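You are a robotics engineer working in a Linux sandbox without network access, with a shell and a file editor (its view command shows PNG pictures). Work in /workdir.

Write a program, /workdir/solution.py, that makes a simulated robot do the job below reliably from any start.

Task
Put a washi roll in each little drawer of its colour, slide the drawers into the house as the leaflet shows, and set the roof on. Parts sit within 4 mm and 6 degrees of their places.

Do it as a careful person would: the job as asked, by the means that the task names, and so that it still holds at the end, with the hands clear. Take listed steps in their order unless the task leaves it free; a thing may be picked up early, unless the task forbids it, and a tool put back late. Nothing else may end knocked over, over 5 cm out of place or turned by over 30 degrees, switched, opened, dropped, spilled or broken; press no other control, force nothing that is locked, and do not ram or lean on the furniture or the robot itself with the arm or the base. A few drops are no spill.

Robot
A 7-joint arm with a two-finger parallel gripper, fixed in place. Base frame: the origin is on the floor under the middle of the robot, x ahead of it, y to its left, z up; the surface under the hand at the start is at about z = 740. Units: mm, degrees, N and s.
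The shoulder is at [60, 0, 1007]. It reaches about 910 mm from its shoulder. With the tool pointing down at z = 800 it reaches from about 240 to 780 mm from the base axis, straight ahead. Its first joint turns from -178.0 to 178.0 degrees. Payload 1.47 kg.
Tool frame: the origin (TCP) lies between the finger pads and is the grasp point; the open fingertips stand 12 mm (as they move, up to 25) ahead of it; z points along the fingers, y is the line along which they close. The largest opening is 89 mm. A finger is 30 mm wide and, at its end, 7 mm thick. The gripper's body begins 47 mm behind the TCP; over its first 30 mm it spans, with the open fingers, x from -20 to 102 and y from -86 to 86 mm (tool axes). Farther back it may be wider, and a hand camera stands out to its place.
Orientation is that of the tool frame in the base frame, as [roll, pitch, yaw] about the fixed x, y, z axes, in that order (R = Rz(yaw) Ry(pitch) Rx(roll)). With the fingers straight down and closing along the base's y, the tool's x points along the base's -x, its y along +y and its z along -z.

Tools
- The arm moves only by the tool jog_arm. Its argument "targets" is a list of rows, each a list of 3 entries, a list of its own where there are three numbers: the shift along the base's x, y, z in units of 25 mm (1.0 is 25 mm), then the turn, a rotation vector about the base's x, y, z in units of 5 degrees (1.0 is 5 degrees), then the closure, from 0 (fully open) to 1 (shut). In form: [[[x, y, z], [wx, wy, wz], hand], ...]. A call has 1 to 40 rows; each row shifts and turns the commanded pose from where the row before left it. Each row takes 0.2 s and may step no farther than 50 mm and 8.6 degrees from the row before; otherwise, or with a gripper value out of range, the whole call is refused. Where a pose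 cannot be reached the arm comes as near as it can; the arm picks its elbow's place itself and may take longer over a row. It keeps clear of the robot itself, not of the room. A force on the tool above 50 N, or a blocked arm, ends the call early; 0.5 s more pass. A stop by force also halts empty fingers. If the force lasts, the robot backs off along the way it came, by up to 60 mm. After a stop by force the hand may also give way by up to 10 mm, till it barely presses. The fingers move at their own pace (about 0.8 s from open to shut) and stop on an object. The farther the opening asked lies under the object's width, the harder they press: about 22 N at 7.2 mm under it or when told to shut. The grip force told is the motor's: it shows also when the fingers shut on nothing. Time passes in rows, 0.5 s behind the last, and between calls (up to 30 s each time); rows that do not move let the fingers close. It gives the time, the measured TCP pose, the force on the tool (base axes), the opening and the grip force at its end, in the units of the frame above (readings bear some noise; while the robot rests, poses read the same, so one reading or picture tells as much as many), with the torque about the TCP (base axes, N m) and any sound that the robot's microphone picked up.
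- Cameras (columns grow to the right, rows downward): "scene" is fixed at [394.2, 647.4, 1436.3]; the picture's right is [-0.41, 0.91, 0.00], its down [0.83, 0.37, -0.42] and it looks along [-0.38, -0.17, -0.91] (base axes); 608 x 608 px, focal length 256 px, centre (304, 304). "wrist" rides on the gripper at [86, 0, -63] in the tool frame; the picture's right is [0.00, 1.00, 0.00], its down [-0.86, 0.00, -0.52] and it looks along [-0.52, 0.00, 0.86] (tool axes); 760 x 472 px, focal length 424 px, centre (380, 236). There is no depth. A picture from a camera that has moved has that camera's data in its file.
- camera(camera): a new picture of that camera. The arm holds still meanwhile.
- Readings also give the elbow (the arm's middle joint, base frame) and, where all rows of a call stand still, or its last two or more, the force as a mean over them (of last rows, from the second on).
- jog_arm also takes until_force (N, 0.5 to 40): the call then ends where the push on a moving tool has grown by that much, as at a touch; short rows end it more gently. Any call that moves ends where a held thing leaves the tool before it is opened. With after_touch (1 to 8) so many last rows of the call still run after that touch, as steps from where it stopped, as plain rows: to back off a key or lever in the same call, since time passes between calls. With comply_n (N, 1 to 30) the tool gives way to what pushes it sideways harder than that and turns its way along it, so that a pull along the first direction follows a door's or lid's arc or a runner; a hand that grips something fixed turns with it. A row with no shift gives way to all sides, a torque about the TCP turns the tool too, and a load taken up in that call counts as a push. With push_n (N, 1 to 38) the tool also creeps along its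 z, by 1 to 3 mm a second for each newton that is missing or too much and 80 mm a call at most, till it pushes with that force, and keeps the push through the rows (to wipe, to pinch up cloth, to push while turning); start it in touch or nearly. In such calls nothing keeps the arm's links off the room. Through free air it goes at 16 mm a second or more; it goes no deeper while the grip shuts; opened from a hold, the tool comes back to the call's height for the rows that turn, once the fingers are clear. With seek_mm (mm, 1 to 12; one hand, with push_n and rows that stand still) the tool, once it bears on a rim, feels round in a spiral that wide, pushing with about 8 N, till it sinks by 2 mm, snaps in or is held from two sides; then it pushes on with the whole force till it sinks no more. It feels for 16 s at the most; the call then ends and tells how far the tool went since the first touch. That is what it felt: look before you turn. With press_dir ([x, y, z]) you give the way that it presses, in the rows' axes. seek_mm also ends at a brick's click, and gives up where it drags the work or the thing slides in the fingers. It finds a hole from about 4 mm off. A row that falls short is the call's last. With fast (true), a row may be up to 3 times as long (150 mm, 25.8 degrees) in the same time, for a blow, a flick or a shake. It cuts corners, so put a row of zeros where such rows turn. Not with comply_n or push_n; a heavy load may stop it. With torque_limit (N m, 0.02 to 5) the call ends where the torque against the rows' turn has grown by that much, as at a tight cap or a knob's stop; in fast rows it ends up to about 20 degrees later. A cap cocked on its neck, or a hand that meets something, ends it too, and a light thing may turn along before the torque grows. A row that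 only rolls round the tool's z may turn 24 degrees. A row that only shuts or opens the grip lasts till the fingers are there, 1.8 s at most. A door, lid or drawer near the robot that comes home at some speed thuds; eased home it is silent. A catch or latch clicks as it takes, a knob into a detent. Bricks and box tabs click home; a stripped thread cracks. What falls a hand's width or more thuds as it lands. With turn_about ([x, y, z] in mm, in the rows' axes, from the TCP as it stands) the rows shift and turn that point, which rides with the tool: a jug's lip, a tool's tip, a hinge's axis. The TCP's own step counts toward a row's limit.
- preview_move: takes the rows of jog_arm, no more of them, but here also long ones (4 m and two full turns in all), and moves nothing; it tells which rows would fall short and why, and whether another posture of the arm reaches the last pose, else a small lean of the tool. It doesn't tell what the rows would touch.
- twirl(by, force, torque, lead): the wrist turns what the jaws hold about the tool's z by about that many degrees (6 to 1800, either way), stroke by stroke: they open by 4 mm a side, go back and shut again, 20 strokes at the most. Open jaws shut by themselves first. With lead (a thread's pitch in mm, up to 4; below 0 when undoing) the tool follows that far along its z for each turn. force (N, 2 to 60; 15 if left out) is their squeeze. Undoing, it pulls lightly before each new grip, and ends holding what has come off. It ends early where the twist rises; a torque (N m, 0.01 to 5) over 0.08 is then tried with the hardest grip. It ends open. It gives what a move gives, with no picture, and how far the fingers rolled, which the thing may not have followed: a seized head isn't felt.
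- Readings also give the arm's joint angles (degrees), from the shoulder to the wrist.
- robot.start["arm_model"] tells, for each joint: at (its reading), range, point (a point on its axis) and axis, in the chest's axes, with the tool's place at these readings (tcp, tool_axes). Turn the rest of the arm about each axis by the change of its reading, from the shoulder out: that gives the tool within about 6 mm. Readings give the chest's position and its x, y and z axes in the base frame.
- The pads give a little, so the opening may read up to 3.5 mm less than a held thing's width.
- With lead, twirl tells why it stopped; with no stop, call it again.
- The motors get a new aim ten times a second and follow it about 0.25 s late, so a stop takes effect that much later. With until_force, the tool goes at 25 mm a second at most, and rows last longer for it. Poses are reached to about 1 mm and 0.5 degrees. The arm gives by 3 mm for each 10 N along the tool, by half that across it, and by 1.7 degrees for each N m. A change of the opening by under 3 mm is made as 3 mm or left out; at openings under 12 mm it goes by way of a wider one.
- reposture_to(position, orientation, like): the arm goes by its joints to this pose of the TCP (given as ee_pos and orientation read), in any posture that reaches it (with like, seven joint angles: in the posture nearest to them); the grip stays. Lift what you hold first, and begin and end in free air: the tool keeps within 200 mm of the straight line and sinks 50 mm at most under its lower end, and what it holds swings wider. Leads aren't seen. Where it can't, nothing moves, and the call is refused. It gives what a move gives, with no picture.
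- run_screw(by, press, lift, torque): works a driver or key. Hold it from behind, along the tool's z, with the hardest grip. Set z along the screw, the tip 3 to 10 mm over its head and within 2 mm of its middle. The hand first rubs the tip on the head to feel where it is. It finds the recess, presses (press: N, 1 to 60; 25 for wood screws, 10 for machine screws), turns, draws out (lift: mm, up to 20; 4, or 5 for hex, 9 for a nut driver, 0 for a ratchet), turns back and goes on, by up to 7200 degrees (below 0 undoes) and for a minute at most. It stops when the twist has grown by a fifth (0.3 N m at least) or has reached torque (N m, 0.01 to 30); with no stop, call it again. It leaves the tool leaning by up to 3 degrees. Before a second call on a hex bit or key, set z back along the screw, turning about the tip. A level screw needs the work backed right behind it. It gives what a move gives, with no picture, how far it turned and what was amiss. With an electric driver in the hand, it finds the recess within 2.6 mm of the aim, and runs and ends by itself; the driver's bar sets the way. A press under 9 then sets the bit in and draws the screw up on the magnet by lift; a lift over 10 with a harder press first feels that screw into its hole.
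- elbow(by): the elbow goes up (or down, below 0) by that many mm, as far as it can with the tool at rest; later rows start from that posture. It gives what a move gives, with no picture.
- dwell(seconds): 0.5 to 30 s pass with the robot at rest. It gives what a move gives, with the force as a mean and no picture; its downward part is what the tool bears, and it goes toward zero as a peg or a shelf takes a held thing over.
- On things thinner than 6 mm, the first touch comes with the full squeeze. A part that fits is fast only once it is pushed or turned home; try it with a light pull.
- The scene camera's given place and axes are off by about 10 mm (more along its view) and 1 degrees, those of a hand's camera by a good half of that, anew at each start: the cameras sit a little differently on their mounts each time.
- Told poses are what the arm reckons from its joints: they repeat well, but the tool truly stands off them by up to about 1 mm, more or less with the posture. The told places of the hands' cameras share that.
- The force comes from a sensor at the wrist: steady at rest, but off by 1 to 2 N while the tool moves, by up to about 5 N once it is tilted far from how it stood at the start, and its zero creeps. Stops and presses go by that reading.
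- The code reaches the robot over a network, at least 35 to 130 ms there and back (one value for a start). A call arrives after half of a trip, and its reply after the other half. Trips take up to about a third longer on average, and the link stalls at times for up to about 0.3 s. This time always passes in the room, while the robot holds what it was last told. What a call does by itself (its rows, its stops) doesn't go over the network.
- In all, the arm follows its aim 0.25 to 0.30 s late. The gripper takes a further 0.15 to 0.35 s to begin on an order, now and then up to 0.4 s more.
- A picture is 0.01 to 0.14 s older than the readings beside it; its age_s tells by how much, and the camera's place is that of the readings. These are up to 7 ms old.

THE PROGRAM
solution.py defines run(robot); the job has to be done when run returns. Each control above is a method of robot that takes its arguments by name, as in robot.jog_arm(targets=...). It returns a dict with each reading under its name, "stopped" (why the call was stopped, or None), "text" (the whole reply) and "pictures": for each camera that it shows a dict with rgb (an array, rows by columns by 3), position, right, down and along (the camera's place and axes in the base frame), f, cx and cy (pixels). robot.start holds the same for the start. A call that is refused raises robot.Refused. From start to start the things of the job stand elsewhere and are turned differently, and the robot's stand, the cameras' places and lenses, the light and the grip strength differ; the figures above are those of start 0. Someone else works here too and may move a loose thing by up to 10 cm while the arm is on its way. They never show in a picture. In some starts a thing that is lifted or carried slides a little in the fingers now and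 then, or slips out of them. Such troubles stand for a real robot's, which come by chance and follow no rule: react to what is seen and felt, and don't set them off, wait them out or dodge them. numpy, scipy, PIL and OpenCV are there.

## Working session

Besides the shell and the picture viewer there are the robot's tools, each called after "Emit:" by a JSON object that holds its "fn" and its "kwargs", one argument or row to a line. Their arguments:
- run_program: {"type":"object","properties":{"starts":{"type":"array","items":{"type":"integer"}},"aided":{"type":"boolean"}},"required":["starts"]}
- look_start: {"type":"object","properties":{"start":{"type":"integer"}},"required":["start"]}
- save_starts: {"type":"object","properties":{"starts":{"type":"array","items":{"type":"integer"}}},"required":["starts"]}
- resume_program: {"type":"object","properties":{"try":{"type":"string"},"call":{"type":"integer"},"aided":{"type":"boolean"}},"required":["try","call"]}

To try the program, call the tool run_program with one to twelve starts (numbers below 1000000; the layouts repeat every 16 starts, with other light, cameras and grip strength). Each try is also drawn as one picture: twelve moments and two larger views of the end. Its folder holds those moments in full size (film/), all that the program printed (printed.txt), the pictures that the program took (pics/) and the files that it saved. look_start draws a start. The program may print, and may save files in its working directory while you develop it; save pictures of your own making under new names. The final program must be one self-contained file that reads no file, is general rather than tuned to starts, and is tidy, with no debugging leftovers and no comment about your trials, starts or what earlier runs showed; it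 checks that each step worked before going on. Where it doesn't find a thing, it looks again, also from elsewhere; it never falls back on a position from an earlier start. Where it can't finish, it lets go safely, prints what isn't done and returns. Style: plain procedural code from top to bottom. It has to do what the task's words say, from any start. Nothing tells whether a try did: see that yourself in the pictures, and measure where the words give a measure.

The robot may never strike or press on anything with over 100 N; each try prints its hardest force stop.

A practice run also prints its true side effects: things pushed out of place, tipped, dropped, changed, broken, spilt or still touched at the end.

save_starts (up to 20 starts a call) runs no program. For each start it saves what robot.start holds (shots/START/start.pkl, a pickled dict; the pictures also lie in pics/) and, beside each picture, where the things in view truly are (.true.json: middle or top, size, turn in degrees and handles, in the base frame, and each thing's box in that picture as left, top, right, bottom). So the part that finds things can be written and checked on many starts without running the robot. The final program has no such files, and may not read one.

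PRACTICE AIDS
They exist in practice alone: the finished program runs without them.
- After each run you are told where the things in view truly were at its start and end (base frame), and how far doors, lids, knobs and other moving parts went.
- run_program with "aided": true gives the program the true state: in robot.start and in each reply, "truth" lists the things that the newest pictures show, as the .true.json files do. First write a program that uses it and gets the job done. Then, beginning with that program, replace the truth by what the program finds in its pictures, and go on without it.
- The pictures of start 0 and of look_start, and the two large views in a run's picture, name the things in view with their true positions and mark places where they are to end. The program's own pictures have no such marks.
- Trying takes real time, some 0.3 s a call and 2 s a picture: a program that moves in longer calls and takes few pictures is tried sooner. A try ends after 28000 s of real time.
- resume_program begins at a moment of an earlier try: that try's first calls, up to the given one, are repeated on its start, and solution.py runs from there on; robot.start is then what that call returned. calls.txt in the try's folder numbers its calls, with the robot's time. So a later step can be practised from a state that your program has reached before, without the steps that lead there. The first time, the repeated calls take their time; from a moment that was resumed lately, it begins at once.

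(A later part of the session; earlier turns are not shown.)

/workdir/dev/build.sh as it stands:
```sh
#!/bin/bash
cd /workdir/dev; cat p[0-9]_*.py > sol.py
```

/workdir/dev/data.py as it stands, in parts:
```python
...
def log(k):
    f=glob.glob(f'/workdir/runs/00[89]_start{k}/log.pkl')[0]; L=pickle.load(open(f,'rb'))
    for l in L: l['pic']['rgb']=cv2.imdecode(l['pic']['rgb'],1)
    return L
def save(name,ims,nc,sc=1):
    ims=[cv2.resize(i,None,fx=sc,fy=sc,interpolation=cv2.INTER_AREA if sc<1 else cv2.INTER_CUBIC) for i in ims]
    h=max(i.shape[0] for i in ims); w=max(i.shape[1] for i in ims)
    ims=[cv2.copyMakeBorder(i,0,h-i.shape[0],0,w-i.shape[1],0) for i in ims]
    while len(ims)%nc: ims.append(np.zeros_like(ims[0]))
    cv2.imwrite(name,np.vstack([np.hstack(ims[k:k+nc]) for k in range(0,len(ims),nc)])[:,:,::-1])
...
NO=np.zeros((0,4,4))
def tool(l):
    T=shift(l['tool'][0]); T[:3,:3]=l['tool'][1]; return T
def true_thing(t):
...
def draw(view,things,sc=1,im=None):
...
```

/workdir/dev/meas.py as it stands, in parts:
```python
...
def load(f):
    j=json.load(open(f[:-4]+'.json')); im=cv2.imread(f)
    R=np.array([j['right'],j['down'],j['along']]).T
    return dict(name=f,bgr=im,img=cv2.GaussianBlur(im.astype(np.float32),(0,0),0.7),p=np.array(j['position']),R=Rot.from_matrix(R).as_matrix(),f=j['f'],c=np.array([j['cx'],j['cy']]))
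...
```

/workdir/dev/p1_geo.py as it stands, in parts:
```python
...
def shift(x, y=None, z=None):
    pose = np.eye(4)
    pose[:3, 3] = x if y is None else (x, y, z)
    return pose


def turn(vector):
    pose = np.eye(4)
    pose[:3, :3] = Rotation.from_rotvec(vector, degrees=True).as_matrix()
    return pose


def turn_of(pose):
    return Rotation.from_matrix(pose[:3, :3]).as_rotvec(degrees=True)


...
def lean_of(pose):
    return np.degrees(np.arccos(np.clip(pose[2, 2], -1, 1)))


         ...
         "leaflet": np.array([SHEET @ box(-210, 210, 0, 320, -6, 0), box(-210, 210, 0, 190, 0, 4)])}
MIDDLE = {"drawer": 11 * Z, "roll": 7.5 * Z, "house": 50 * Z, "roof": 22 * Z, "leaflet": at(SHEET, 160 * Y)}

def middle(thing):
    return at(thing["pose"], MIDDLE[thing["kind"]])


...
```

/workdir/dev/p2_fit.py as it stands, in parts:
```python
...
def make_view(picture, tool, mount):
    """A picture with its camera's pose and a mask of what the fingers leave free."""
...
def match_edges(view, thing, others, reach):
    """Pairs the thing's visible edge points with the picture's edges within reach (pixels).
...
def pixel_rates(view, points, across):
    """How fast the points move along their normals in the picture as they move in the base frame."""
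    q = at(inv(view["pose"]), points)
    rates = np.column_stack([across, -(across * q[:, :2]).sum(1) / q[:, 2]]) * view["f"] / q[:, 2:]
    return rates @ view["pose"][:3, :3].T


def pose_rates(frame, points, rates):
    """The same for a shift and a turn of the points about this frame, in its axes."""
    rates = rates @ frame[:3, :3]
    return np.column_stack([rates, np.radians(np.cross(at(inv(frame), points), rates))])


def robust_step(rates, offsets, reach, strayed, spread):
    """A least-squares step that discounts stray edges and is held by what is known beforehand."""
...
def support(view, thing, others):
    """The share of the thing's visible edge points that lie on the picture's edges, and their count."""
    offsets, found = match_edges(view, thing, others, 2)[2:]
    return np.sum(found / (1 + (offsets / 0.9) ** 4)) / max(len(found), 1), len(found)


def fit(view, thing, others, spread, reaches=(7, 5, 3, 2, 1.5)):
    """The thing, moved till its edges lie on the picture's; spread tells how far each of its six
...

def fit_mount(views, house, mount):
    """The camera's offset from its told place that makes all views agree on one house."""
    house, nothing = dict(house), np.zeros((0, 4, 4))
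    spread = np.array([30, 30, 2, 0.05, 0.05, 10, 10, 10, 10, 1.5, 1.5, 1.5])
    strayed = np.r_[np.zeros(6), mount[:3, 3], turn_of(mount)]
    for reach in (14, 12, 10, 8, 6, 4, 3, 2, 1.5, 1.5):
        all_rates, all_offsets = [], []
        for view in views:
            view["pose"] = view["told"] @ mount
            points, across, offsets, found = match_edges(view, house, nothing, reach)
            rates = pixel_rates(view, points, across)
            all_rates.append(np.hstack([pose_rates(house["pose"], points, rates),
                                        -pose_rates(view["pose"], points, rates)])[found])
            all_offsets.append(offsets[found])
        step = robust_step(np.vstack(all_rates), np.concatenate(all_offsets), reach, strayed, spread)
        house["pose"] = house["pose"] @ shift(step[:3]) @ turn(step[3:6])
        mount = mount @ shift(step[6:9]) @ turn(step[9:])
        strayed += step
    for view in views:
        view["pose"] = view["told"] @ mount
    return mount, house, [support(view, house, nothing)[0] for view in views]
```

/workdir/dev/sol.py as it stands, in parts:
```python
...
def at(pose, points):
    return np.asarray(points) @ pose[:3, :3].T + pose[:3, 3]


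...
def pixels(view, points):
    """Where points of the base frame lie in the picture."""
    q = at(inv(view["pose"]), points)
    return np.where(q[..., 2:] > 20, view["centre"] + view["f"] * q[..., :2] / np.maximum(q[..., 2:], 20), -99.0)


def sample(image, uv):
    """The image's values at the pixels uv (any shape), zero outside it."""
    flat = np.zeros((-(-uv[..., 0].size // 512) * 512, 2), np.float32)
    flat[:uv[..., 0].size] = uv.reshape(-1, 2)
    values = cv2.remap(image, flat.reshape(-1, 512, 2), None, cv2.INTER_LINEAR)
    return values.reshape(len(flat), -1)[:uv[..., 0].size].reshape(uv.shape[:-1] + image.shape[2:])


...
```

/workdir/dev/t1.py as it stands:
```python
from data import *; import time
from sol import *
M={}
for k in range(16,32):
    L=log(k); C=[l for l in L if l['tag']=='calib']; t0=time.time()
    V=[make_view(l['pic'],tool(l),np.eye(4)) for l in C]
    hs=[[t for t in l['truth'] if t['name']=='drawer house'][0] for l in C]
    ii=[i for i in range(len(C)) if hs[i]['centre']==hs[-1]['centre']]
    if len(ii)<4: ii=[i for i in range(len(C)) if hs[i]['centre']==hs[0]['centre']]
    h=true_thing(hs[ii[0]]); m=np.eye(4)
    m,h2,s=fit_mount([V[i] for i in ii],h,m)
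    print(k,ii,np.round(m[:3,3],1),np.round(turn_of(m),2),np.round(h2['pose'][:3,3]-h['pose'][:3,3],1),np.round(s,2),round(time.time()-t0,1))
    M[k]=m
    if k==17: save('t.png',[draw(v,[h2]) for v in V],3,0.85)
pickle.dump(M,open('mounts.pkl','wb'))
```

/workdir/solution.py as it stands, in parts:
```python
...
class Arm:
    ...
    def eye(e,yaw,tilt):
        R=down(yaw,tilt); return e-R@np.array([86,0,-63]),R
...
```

View /workdir/dev/t.png

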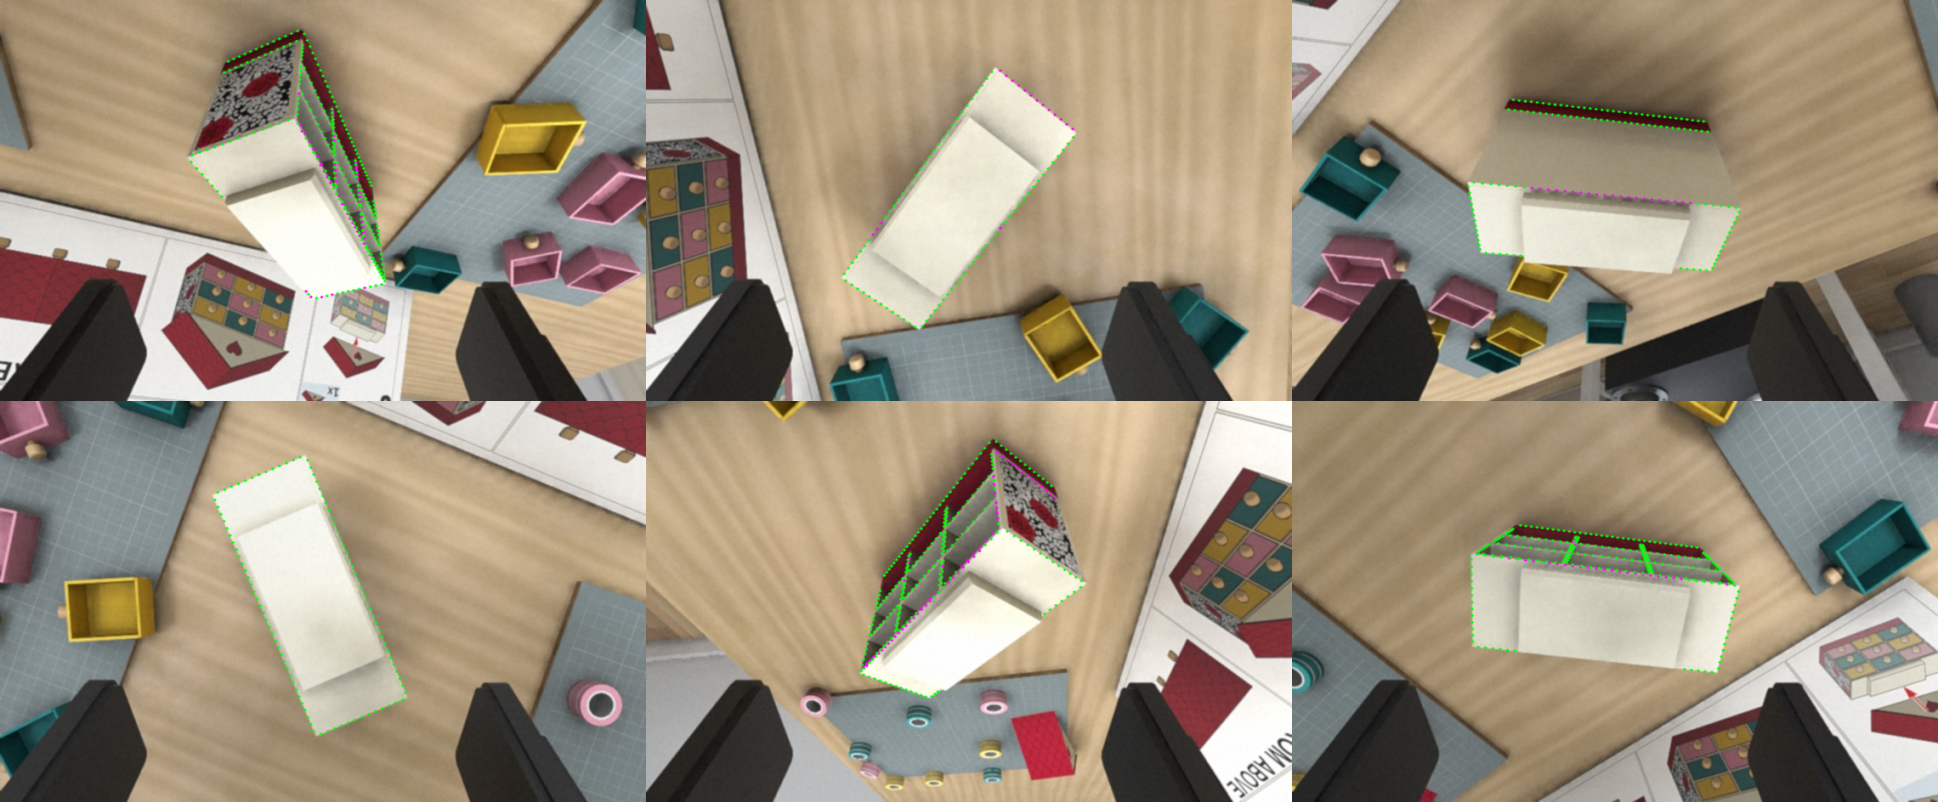

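```bash
cd /workdir/dev; python - <<'EOF'
import re
s=open('p2_fit.py').read()
i=s.index('def fit_mount'); 
s=s[:i]+'''def fit_mount(views, house, mount):
    """The camera's offset from its told place that makes all views agree on one house.
    Each view may also be off a little by itself, as the arm is in each posture."""
    house, slips = dict(house), np.zeros((len(views), 3))
    spread = np.r_[30, 30, 1.5, 0.05, 0.05, 10, 10, 10, 10, 1.5, 1.5, 1.5, np.full(slips.size, 0.15)]
    strayed = np.r_[np.zeros(6), mount[:3, 3], turn_of(mount), slips.ravel()]
    for reach in (14, 12, 10, 8, 6, 4, 3, 2, 1.5, 1.5):
        all_rates, all_offsets = [], []
        for view, own in zip(views, np.eye(len(views))):
            view["pose"] = shift(own @ slips) @ view["told"] @ mount
            points, across, offsets, found = match_edges(view, house, NO_BOXES, reach)
            rates = pixel_rates(view, points, across)
            all_rates.append(np.hstack([pose_rates(house["pose"], points, rates),
                                        -pose_rates(view["pose"], points, rates), -np.kron(own, rates)])[found])
            all_offsets.append(offsets[found])
        step = robust_step(np.vstack(all_rates), np.concatenate(all_offsets), reach, strayed, spread)
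        house["pose"] = house["pose"] @ shift(step[:3]) @ turn(step[3:6])
        mount = mount @ shift(step[6:9]) @ turn(step[9:12])
        slips += step[12:].reshape(-1, 3)
        strayed += step
    return mount, house, [support(view, house, NO_BOXES)[0] for view in views]


'''
open('p2_fit.py','w').write(s)
s=open('p1_geo.py').read()
s=s.replace('MIDDLE = {','NO_BOXES = np.zeros((0, 4, 4))\nMIDDLE = {')
open('p1_geo.py','w').write(s)
EOF
./build.sh; python t1.py
cat > t2.py <<'EOF'
from data import *; import time
from sol import *
M=pickle.load(open('mounts.pkl','rb')); ims=[]
for k in range(16,32):
    L=log(k); E=[]; col={}
    for l in L:
        if l['tag'] in('survey','leaflet','calib'): continue
        v=make_view(l['pic'],tool(l),M[k])
        T=[true_thing(t) for t in l['truth'] if t['name']==l['tag']]
        t=min(T,key=lambda t:norm(t['pose'][:2,3]-l['tool'][0][:2]))
        if t['tilt']: continue
        f=fit(v,t,NO,np.array([3,3,3,3,3,3 if t['kind']=='drawer' else .01]))
        E.append(np.r_[middle(f)-middle(t),lean_of(f['pose']),f['support'],t['kind']=='roll'])
    E=np.array(E); print(k,np.round(E[E[:,5]==0].mean(0)[:5],2),np.round(E[E[:,5]==0].std(0)[:5],2),np.round(E[E[:,5]==1].mean(0)[:5],2) if E[:,5].any() else '')
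EOF
python t2.py
```

```text
16 [0, 1, 2, 3, 4, 5] [ 2.  -1.3  5.9] [ 0.34 -0.61  0.22] [-0.   0.9 -1.1] [0.91 0.92 0.84 0.99 0.89 0.92] 0.5
17 [0, 1, 2, 3, 4, 5] [ 4.9  2.4 10.3] [-0.17  0.44 -0.45] [-0.3  0.5 -0.8] [0.83 0.94 0.84 0.99 0.85 0.93] 0.5
18 [0, 1, 2, 3, 4, 5] [ 3.6 -1.8 -4.5] [ 0.14 -0.37 -0.13] [ 0.8 -0.1 -0.3] [0.86 0.61 0.93 0.99 0.86 0.76] 0.5
19 [0, 1, 2, 3, 4, 5] [  0.9 -10.1  -1.8] [-0.18  0.4   0.26] [ 1.6 -0.1 -0.3] [0.66 0.74 0.82 0.98 0.88 0.91] 0.5
20 [0, 1, 2, 3, 4, 5] [-0.8 -4.7  4.3] [-0.23 -0.21 -0.11] [ 0.4 -1.2 -0.9] [0.91 0.95 0.92 0.96 0.96 0.94] 0.5
21 [0, 1, 2, 3, 4, 5] [ 6.7  4.5 15.6] [ 0.22 -0.72 -0.27] [-0.4 -0.4 -0.8] [0.93 0.82 0.88 0.99 0.82 0.84] 0.5
22 [0, 1, 2, 3, 4, 5] [  1.6   6.  -11.2] [ 0.57 -0.39  0.08] [-0.5  0.5 -0.3] [0.93 0.74 0.87 0.99 0.89 0.96] 0.5
23 [0, 1, 2, 3, 4, 5] [1.2 3.7 2.1] [ 0.67  0.5  -0.17] [ 0.9  1.2 -1.3] [0.96 0.7  0.81 0.85 0.89 0.92] 0.5
24 [0, 1, 2, 3, 4, 5] [ -4.9  -7.6 -10.9] [ 0.12 -0.19 -0.18] [-0.4  0.2 -1. ] [0.98 0.72 0.92 1.   0.97 0.92] 0.5
25 [0, 1, 2, 3, 4, 5] [-0.1 -5.  -1. ] [-0.16 -0.4   0.29] [-0.5  0.4 -2. ] [0.88 0.94 0.84 0.99 0.99 0.94] 0.5
26 [0, 1, 2, 3, 4, 5] [-5.7  1.6  1.9] [-0.03 -0.36 -0.18] [-0.3 -0.7 -1. ] [0.97 0.92 0.87 0.99 0.89 0.9 ] 0.5
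27 [0, 1, 2, 3, 4, 5] [-0.1  1.9 -4.5] [ 0.79 -0.35  0.16] [-0.7  0.5 -1.2] [0.83 0.83 0.88 0.99 0.9  0.85] 0.5
28 [0, 1, 2, 3, 4, 5] [2.1 3.8 1.6] [-0.1   0.44 -0.32] [ 0.1  0.1 -0.6] [0.89 0.74 0.91 0.98 0.88 0.97] 0.5
29 [0, 1, 2, 3, 4, 5] [-5.6  3.3  2. ] [ 0.32  0.31 -0.01] [ 0.6 -0.  -0.6] [0.78 0.85 0.95 0.97 0.81 0.97] 0.5
30 [0, 1, 2, 3, 4, 5] [ -5.   -1.1 -15.7] [ 0.57 -0.23 -0.03] [-0.4 -0.7 -0.2] [0.94 0.9  0.91 0.98 0.96 0.89] 0.5
31 [0, 1, 2, 3, 4, 5] [ 6.2 -0.6 12.8] [-0.59 -0.62  1.  ] [ 0.8 -0.2 -1. ] [0.94 0.86 0.86 0.99 0.9  1.  ] 0.5
16 [-0.24  0.46 -0.62  0.22  0.96] [0.27 0.24 0.39 0.12 0.02] [-0.57  0.25 -0.38  0.11  0.96]
17 [-0.53 -0.17 -1.03  0.3   0.96] [0.64 0.23 0.14 0.17 0.04] [0.04 0.95 0.43 0.04 0.96]
18 [ 0.39 -0.17 -0.84  0.3   0.93] [0.46 0.16 0.24 0.23 0.05] [ 0.53 -0.1   0.5   0.51  0.93]
19 [ 1.12  0.74 -0.77  0.24  0.94] [0.14 0.24 0.09 0.19 0.04] [ 0.65 -0.5   0.12  0.29  0.97]
20 [ 0.01 -0.52 -0.89  0.21  0.93] [0.4  0.26 0.11 0.08 0.04] [ 0.23 -0.28 -0.24  0.22  0.99]
21 [-0.11  0.32 -1.14  0.13  0.96] [0.18 0.26 0.13 0.08 0.03] [-0.12  0.21 -0.03  0.22  0.97]
22 [ 0.04  0.12 -0.68  0.41  0.98] [0.23 0.29 0.06 0.05 0.01] 
23 [ 0.07  0.73 -1.79  0.34  0.91] [0. 0. 0. 0. 0.] [ 1.3   0.24 -0.48  0.2   0.97]
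24 [-0.56  0.04 -0.92  0.13  0.96] [0.04 0.43 0.04 0.01 0.01] [ 0.23 -0.22 -0.14  0.2   0.96]
25 [-0.78 -0.27 -1.65  0.29  0.97] [0.22 0.26 0.25 0.08 0.01] [-0.86  0.49 -0.93  0.27  0.98]
26 [-0.53  0.06 -1.01  0.21  0.96] [0.21 0.19 0.31 0.12 0.03] [-0.61 -0.5  -0.26  0.39  0.98]
27 [-0.97  0.31 -1.29  0.42  0.97] [0.45 0.06 0.26 0.05 0.02] 
28 [nan nan nan nan nan] [nan nan nan nan nan] [ 0.01  0.51 -0.46  0.58  0.89]
29 [ 0.4   0.34 -1.05  0.17  0.93] [0.31 0.05 0.09 0.07 0.03] 
30 [ 0.59 -0.28  0.51  0.23  0.95] [0.14 0.48 0.31 0.07 0.03] [-0.29 -1.43  0.67  0.33  0.97]
31 [ 0.08 -0.22 -1.06  0.19  0.97] [0.11 0.45 0.21 0.07 0.03] [ 0.46 -0.35 -0.    0.1   0.95]/workdir/dev/t2.py:14: RuntimeWarning: Mean of empty slice.
  E=np.array(E); print(k,np.round(E[E[:,5]==0].mean(0)[:5],2),np.round(E[E[:,5]==0].std(0)[:5],2),np.round(E[E[:,5]==1].mean(0)[:5],2) if E[:,5].any() else '')
numpy/_core/_methods.py:136: RuntimeWarning: invalid value encountered in divide
  ret = um.true_divide(
numpy/_core/_methods.py:222: RuntimeWarning: Degrees of freedom <= 0 for slice
  ret = _var(a, axis=axis, dtype=dtype, out=out, ddof=ddof,
numpy/_core/_methods.py:180: RuntimeWarning: invalid value encountered in divide
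  arrmean = um.true_divide(arrmean, div, out=arrmean,
numpy/_core/_methods.py:211: RuntimeWarning: invalid value encountered in divide
  ret = um.true_divide(
```

```bash
cd /workdir/dev; cat > t1.py <<'EOF'
from data import *; import time
from sol import *
M={}
for k in range(16,32):
    L=log(k); C=[l for l in L if l['tag'] in('calib','survey')]; t0=time.time()
    h=true_thing([t for t in C[-1]['truth'] if t['name']=='drawer house'][0])
    V=[make_view(l['pic'],tool(l),np.eye(4)) for l in C]
    m0,h2,s=fit_mount(V[-6:],h,np.eye(4))
    ii=[i for i in range(len(V)) if support(V[i],h,NO)[1]>60]
    m,h2,s=fit_mount([V[i] for i in ii],h2,m0)
    print(k,np.round(m[:3,3],1),np.round(turn_of(m),2),'d',np.round(turn_of(m)-turn_of(m0),2),np.round(h2['pose'][:3,3]-h['pose'][:3,3],1),np.round(s,1),round(time.time()-t0,1))
    M[k]=m
pickle.dump(M,open('mounts.pkl','wb'))
EOF
python t1.py
cat > t3.py <<'EOF'
from data import *
from sol import *
M=pickle.load(open('mounts.pkl','rb')); ims=[]
# finger region reprojected on the tool plane x=15
for k in range(16,32):
    l=[l for l in log(k) if l['tag']=='survey'][3]; v=make_view(l['pic'],tool(l),M[k])
    yy,zz=np.meshgrid(np.arange(36,60,0.1),np.arange(18,-6,-0.1)); r=[]
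    for s in(-1,1):
        P=np.stack([0*yy+15,s*yy,zz],-1); im=sample(v['rgb'],pixels(v,at(tool(l),P))); im=np.clip(im*1.6,0,255).astype(np.uint8)
        im[:,84]=(255,0,0); im[60]=(255,0,0); r.append(im[:,::s])
    ims.append(np.hstack(r))
save('t.png',ims,4)
EOF
python t3.py
```

```text
16 [ 1.9 -1.5  6. ] [ 0.28 -0.58  0.23] d [-0.06  0.03  0.01] [ 0.   1.  -1.3] [0.9 0.9 1.  0.8 0.9 0.9 0.9 0.8 1.  0.9 0.9] 1.2
17 [ 4.8  2.4 10.4] [-0.2   0.48 -0.42] d [-0.02  0.05  0.03] [-0.3  0.5 -0.8] [1.  0.9 0.9 0.9 0.9 0.8 0.9 0.8 1.  0.9 0.9] 1.1
18 [ 3.6 -1.9 -4.5] [ 0.11 -0.34 -0.11] d [-0.03  0.03  0.03] [ 0.9 -0.1 -0.3] [0.8 1.  1.  0.8 0.8 0.8 0.6 0.9 1.  0.9 0.7] 1.1
19 [  0.8 -10.1  -1.7] [-0.15  0.41  0.23] d [ 0.03  0.01 -0.03] [ 1.7 -0.1 -0.5] [0.9 0.9 1.  0.9 0.9 0.7 0.8 0.8 1.  0.9 0.9] 1.1
20 [-1.  -4.6  4.2] [-0.24 -0.17 -0.17] d [-0.01  0.03 -0.05] [ 0.4 -1.3 -0.8] [0.9 0.8 0.8 0.9 0.9 0.9 0.9 1.  1.  0.9] 1.2
21 [ 6.9  4.5 15.5] [ 0.19 -0.77 -0.22] d [-0.03 -0.05  0.05] [-0.3 -0.4 -0.8] [1.  0.9 0.9 0.8 0.9 0.8 0.9 1.  0.8 0.8] 1.3
22 [  1.5   5.8 -11.4] [ 0.51 -0.36 -0.08] d [-0.06  0.03 -0.15] [-0.4  0.4 -0.3] [1.  1.  1.  0.9 0.9 0.8 0.9 1.  0.9 1. ] 1.0
23 [0.5 3.6 2. ] [0.59 0.73 0.23] d [-0.09  0.23  0.39] [ 0.7  1.6 -1. ] [0.8 0.8 0.9 1.  0.9 0.9 1.  0.7 0.8 0.7 0.9 1. ] 1.1
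24 [ -5.1  -7.6 -10.8] [ 0.1  -0.13 -0.19] d [-0.02  0.06 -0.01] [-0.5  0.3 -0.9] [0.9 1.  1.  0.9 0.9 1.  0.7 0.9 1.  1.  0.9] 1.2
25 [-0.4 -4.9 -1.2] [-0.17 -0.32  0.2 ] d [-0.01  0.08 -0.09] [-0.5  0.5 -1.6] [0.9 0.9 0.9 0.8 0.8 0.8 0.9 0.9 0.8 1.  1.  0.9] 1.1
26 [-5.8  1.7  1.7] [-0.04 -0.33 -0.11] d [-0.    0.04  0.07] [-0.4 -0.6 -0.9] [1.  1.  1.  0.9 0.9 1.  0.9 0.9 1.  0.9 0.9] 1.1
27 [ 0.1  2.  -4.5] [ 0.82 -0.4   0.31] d [ 0.02 -0.05  0.15] [-0.6  0.5 -1.1] [0.9 0.9 1.  0.8 0.8 0.9 1.  0.9 0.8] 1.3
28 [2.8 3.9 1.6] [-0.09  0.24  0.02] d [ 0.01 -0.2   0.34] [ 0.1  0.1 -0.6] [0.9 1.  1.  0.9 0.9 0.9 0.7 0.9 1.  0.9 1. ] 1.2
29 [-5.2  3.1  1.9] [0.27 0.21 0.08] d [-0.05 -0.1   0.09] [ 0.5  0.  -0.6] [0.7 1.  1.  0.8 0.8 0.9 1.  1.  0.8 1. ] 1.1
30 [ -4.   -1.3 -15.5] [ 0.52 -0.5   0.08] d [-0.05 -0.26  0.11] [-0.3 -0.7 -0.3] [0.9 0.8 0.8 0.9 0.9 0.9 0.9 1.  1.  0.9] 1.1
31 [ 5.9 -0.3 12.8] [-0.49 -0.52  0.84] d [ 0.1   0.11 -0.16] [ 0.7 -0.2 -1.1] [1.  1.  1.  0.9 0.9 0.9 1.  0.9 1. ] 1.2
```

View /workdir/dev/t.png

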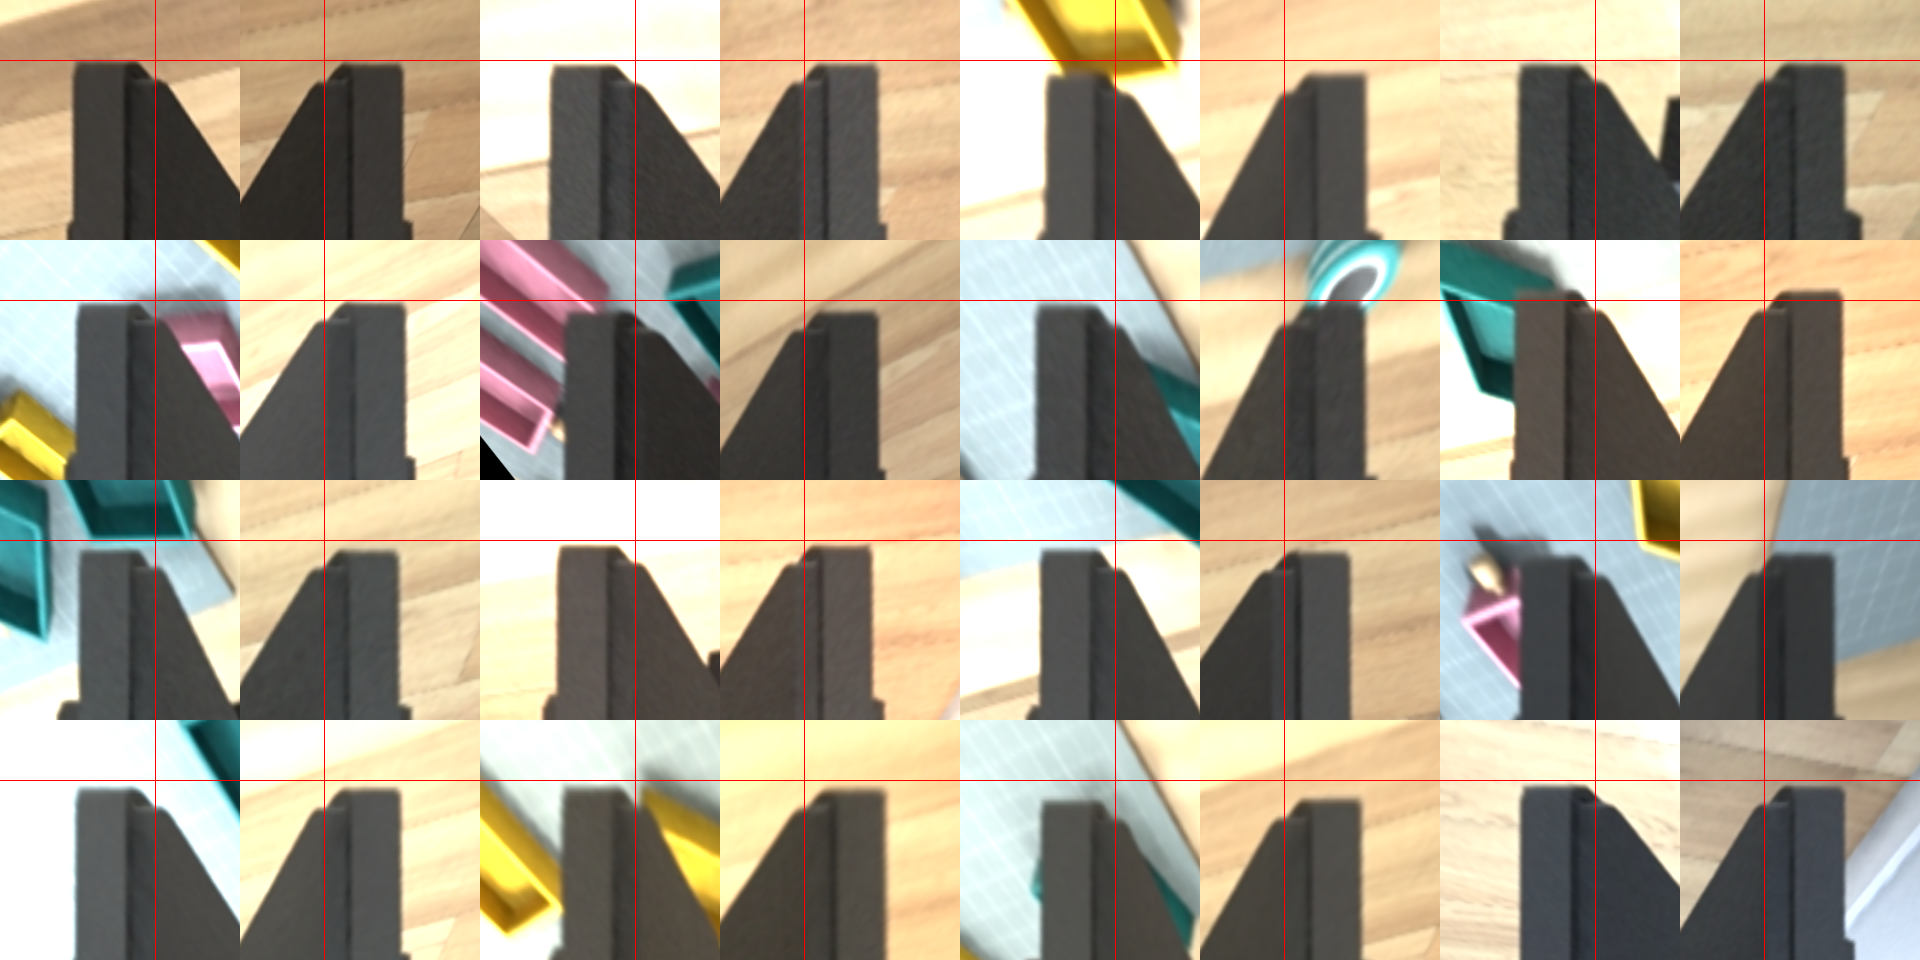

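```bash
cd /workdir/dev; cat > t4.py <<'EOF'
from data import *; import time,re
src=open('sol.py').read()
LL={k:log(k) for k in range(16,32)}
def fing(S,l,m):
    v=S['make_view'](l['pic'],tool(l),m); out=[]
    for s in(-1,1):
        t=np.arange(8,16,0.05); P=np.stack([0*t+15,0*t+s*50,t],-1); g=S['sample'](v['rgb'],S['pixels'](v,at(tool(l),P))); z=t[np.linalg.norm(np.gradient(g,axis=0),axis=1).argmax()]
        t=np.arange(49,56,0.05); P=np.stack([0*t+15,s*t,0*t+6],-1); g=S['sample'](v['rgb'],S['pixels'](v,at(tool(l),P))); y=t[np.linalg.norm(np.gradient(g,axis=0),axis=1).argmax()]
        out+=[y,z]
    return [(out[2]-out[0])/2,(out[2]+out[0])/2,(out[1]+out[3])/2,out[1]-out[3]]
for sl,hz,ti in((0.15,1.5,.05),(0.07,.3,.02),(0.03,.15,.02),(0.07,.3,.1),(0.03,1.5,.1)):
    S={}; exec(src.replace('30, 30, 1.5, 0.05, 0.05',f'30, 30, {hz}, {ti}, {ti}').replace('slips.size, 0.15',f'slips.size, {sl}'),S); R=[]
    for k,L in LL.items():
        C=[l for l in L if l['tag'] in('calib','survey')]
        h=true_thing([t for t in C[-1]['truth'] if t['name']=='drawer house'][0])
        V=[S['make_view'](l['pic'],tool(l),np.eye(4)) for l in C]
        m0,h2,s=S['fit_mount'](V[-6:],h,np.eye(4))
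        for v in V: v['pose']=v['told']@m0
        m,h2,s=S['fit_mount']([v for v in V if S['support'](v,h2,NO)[1]>60],h2,m0)
        R.append(np.median([fing(S,l,m) for l in C[:5]],0))
    print(sl,hz,ti,np.round(np.mean(R,0),2),np.round(np.std(R,0),2))
EOF
python t4.py
```

```text
0.15 1.5 0.05 [-9.000e-02  5.206e+01  1.114e+01 -5.000e-02] [0.32 0.21 0.61 0.19]
0.07 0.3 0.02 [-0.09 52.04 11.13 -0.08] [0.33 0.26 0.64 0.28]
0.03 0.15 0.02 [-0.07 52.05 11.06 -0.07] [0.36 0.24 0.65 0.33]
0.07 0.3 0.1 [-0.07 52.04 11.14 -0.09] [0.33 0.23 0.64 0.28]
0.03 1.5 0.1 [-3.000e-02  5.204e+01  1.115e+01 -5.000e-02] [0.35 0.28 0.72 0.35]
```

```bash
cd /workdir/dev; cat > t5.py <<'EOF'
from data import *
from sol import *
M=pickle.load(open('mounts.pkl','rb')); ims=[]
for k in (20,21,26,27,31):
    L=log(k); T={t['name']:true_thing(t) for l in L for t in l['truth']}
    V=[make_view(l['pic'],tool(l),M[k]) for l in L if l['tag'] in('survey','leaflet')]
    r=T['card roof']; v=max(V,key=lambda v:support(v,r,NO)[1]); f=fit(v,r,NO,np.array([3,3,.5,.5,.5,3])); print(np.round(middle(f)-middle(r),1),f['support'])
    c=pixels(v,middle(r)).astype(int); im=draw(v,[f],3); c=np.clip(c*3,[190,190],[2280-190,1416-190]); ims.append(im[c[1]-190:c[1]+190,c[0]-190:c[0]+190])
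for k in (20,21,26,27,31):
    L=log(k); T={t['name']:true_thing(t) for l in L for t in l['truth']}
    V=[make_view(l['pic'],tool(l),M[k]) for l in L if l['tag'] in('leaflet',)]
    r=T['drawer house leaflet']; f=fit(V[0],r,NO,np.array([5,5,.3,.1,.1,3])); print(np.round(inv(r['pose'])@f['pose'],1)[:3,3],f['support']); ims.append(cv2.resize(draw(V[0],[f]),None,fx=.5,fy=.5,interpolation=cv2.INTER_AREA))
save('t.png',ims,5)
EOF
python t5.py
```

```text
Traceback (most recent call last):
  File "/workdir/dev/t5.py", line 5, in <module>
    L=log(k); T={t['name']:true_thing(t) for l in L for t in l['truth']}
                           ~~~~~~~~~~^^^
  File "/workdir/dev/data.py", line 18, in true_thing
    n=t['name']; c=np.array(t['centre'],float); R=turn(t['yaw']*Z)
                                                       ~^^^^^^^
KeyError: 'yaw'
```

View /workdir/dev/t.png

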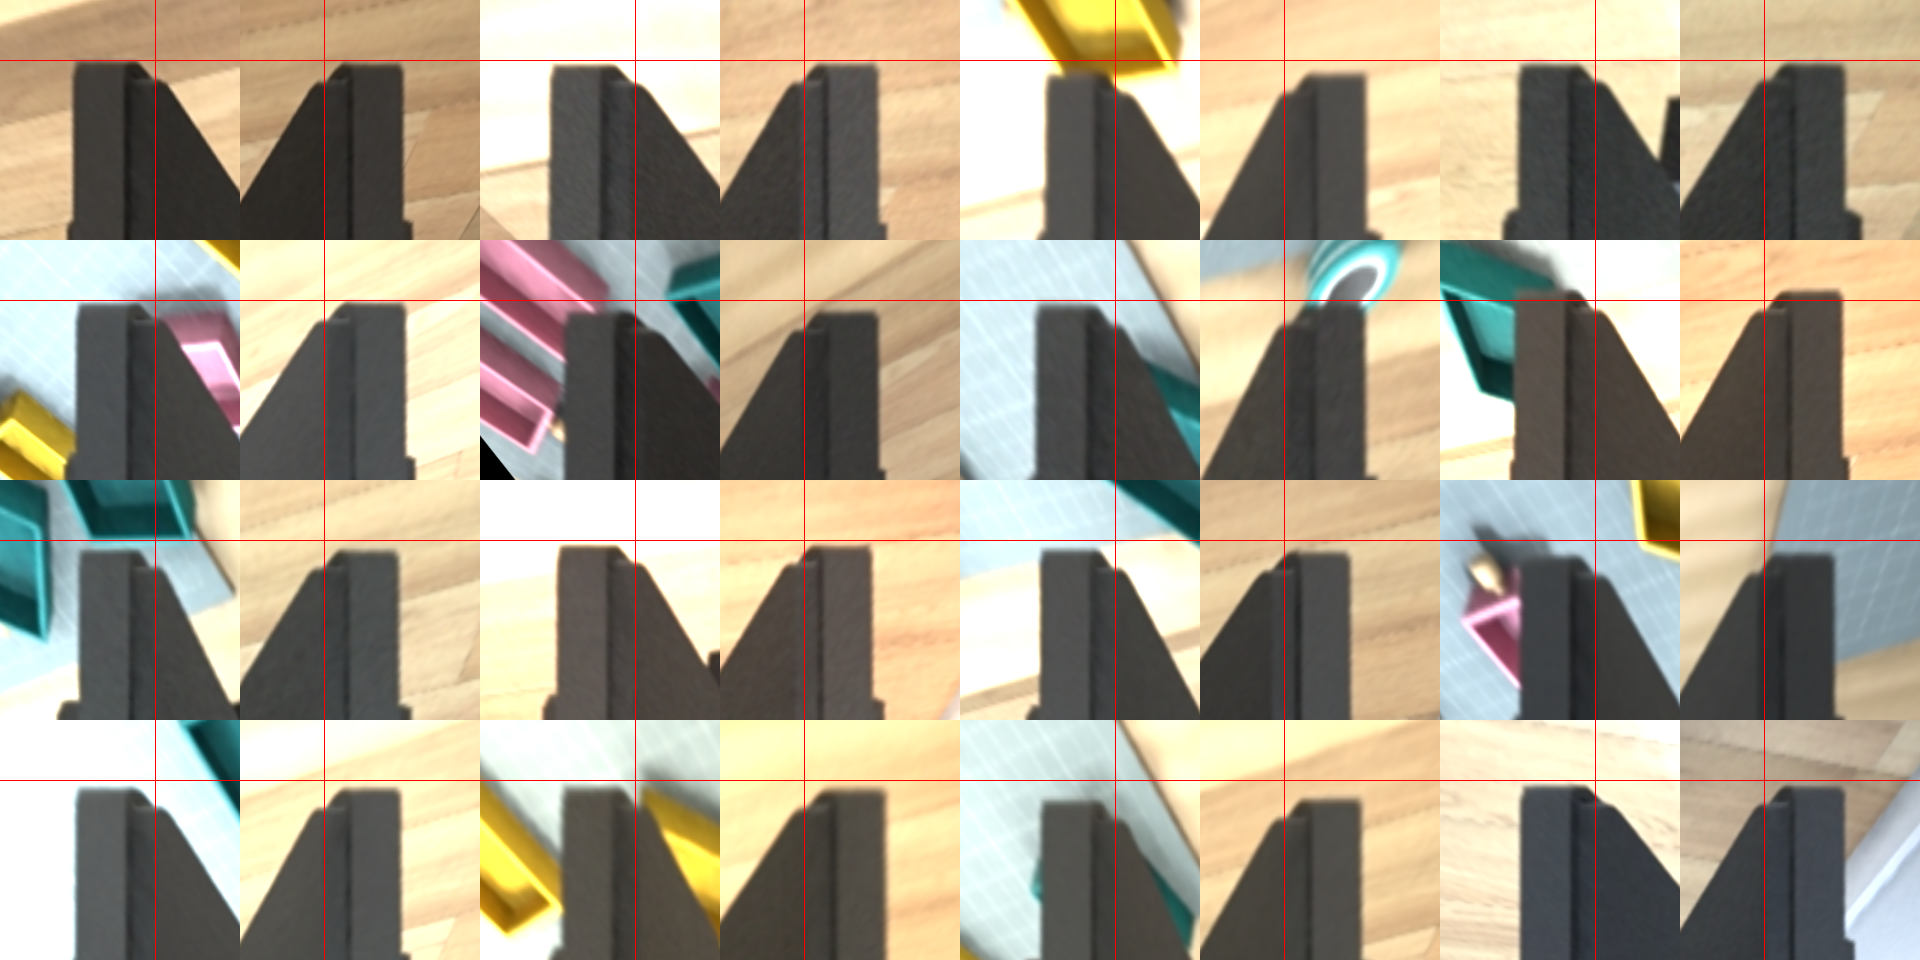

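```bash
cd /workdir/dev; sed -i "s/n=t\['name'\]; c=np.array(t\['centre'\],float); R=turn(t\['yaw'\]\*Z)/n=t['name']; c=np.array(t.get('centre',[0,0,0]),float); R=turn(t.get('yaw',0)*Z)/" data.py; python t5.py
```

```text
[ 0.2 -0.6  0. ] 0.9997642847432343
[-0.7 -1.8  0.5] 0.987414716030178
[-1.3  0.1 -0.8] 0.9625224867249489
[-1.5  2.2 -0.1] 0.9980457270777748
[ 0.9 -0.8 -0.4] 0.9992194166354044
[ 2.8 -0.4  0. ] 0.3450466482771418
[-0.7  6.5 -0. ] 0.5760706446848651
[ 2.2  0.4 -0. ] 0.3654517433406098
[-0.3 -0.4 -0. ] 0.23296690344160279
[-1.5  1.7  0.1] 0.5142903787462332
```

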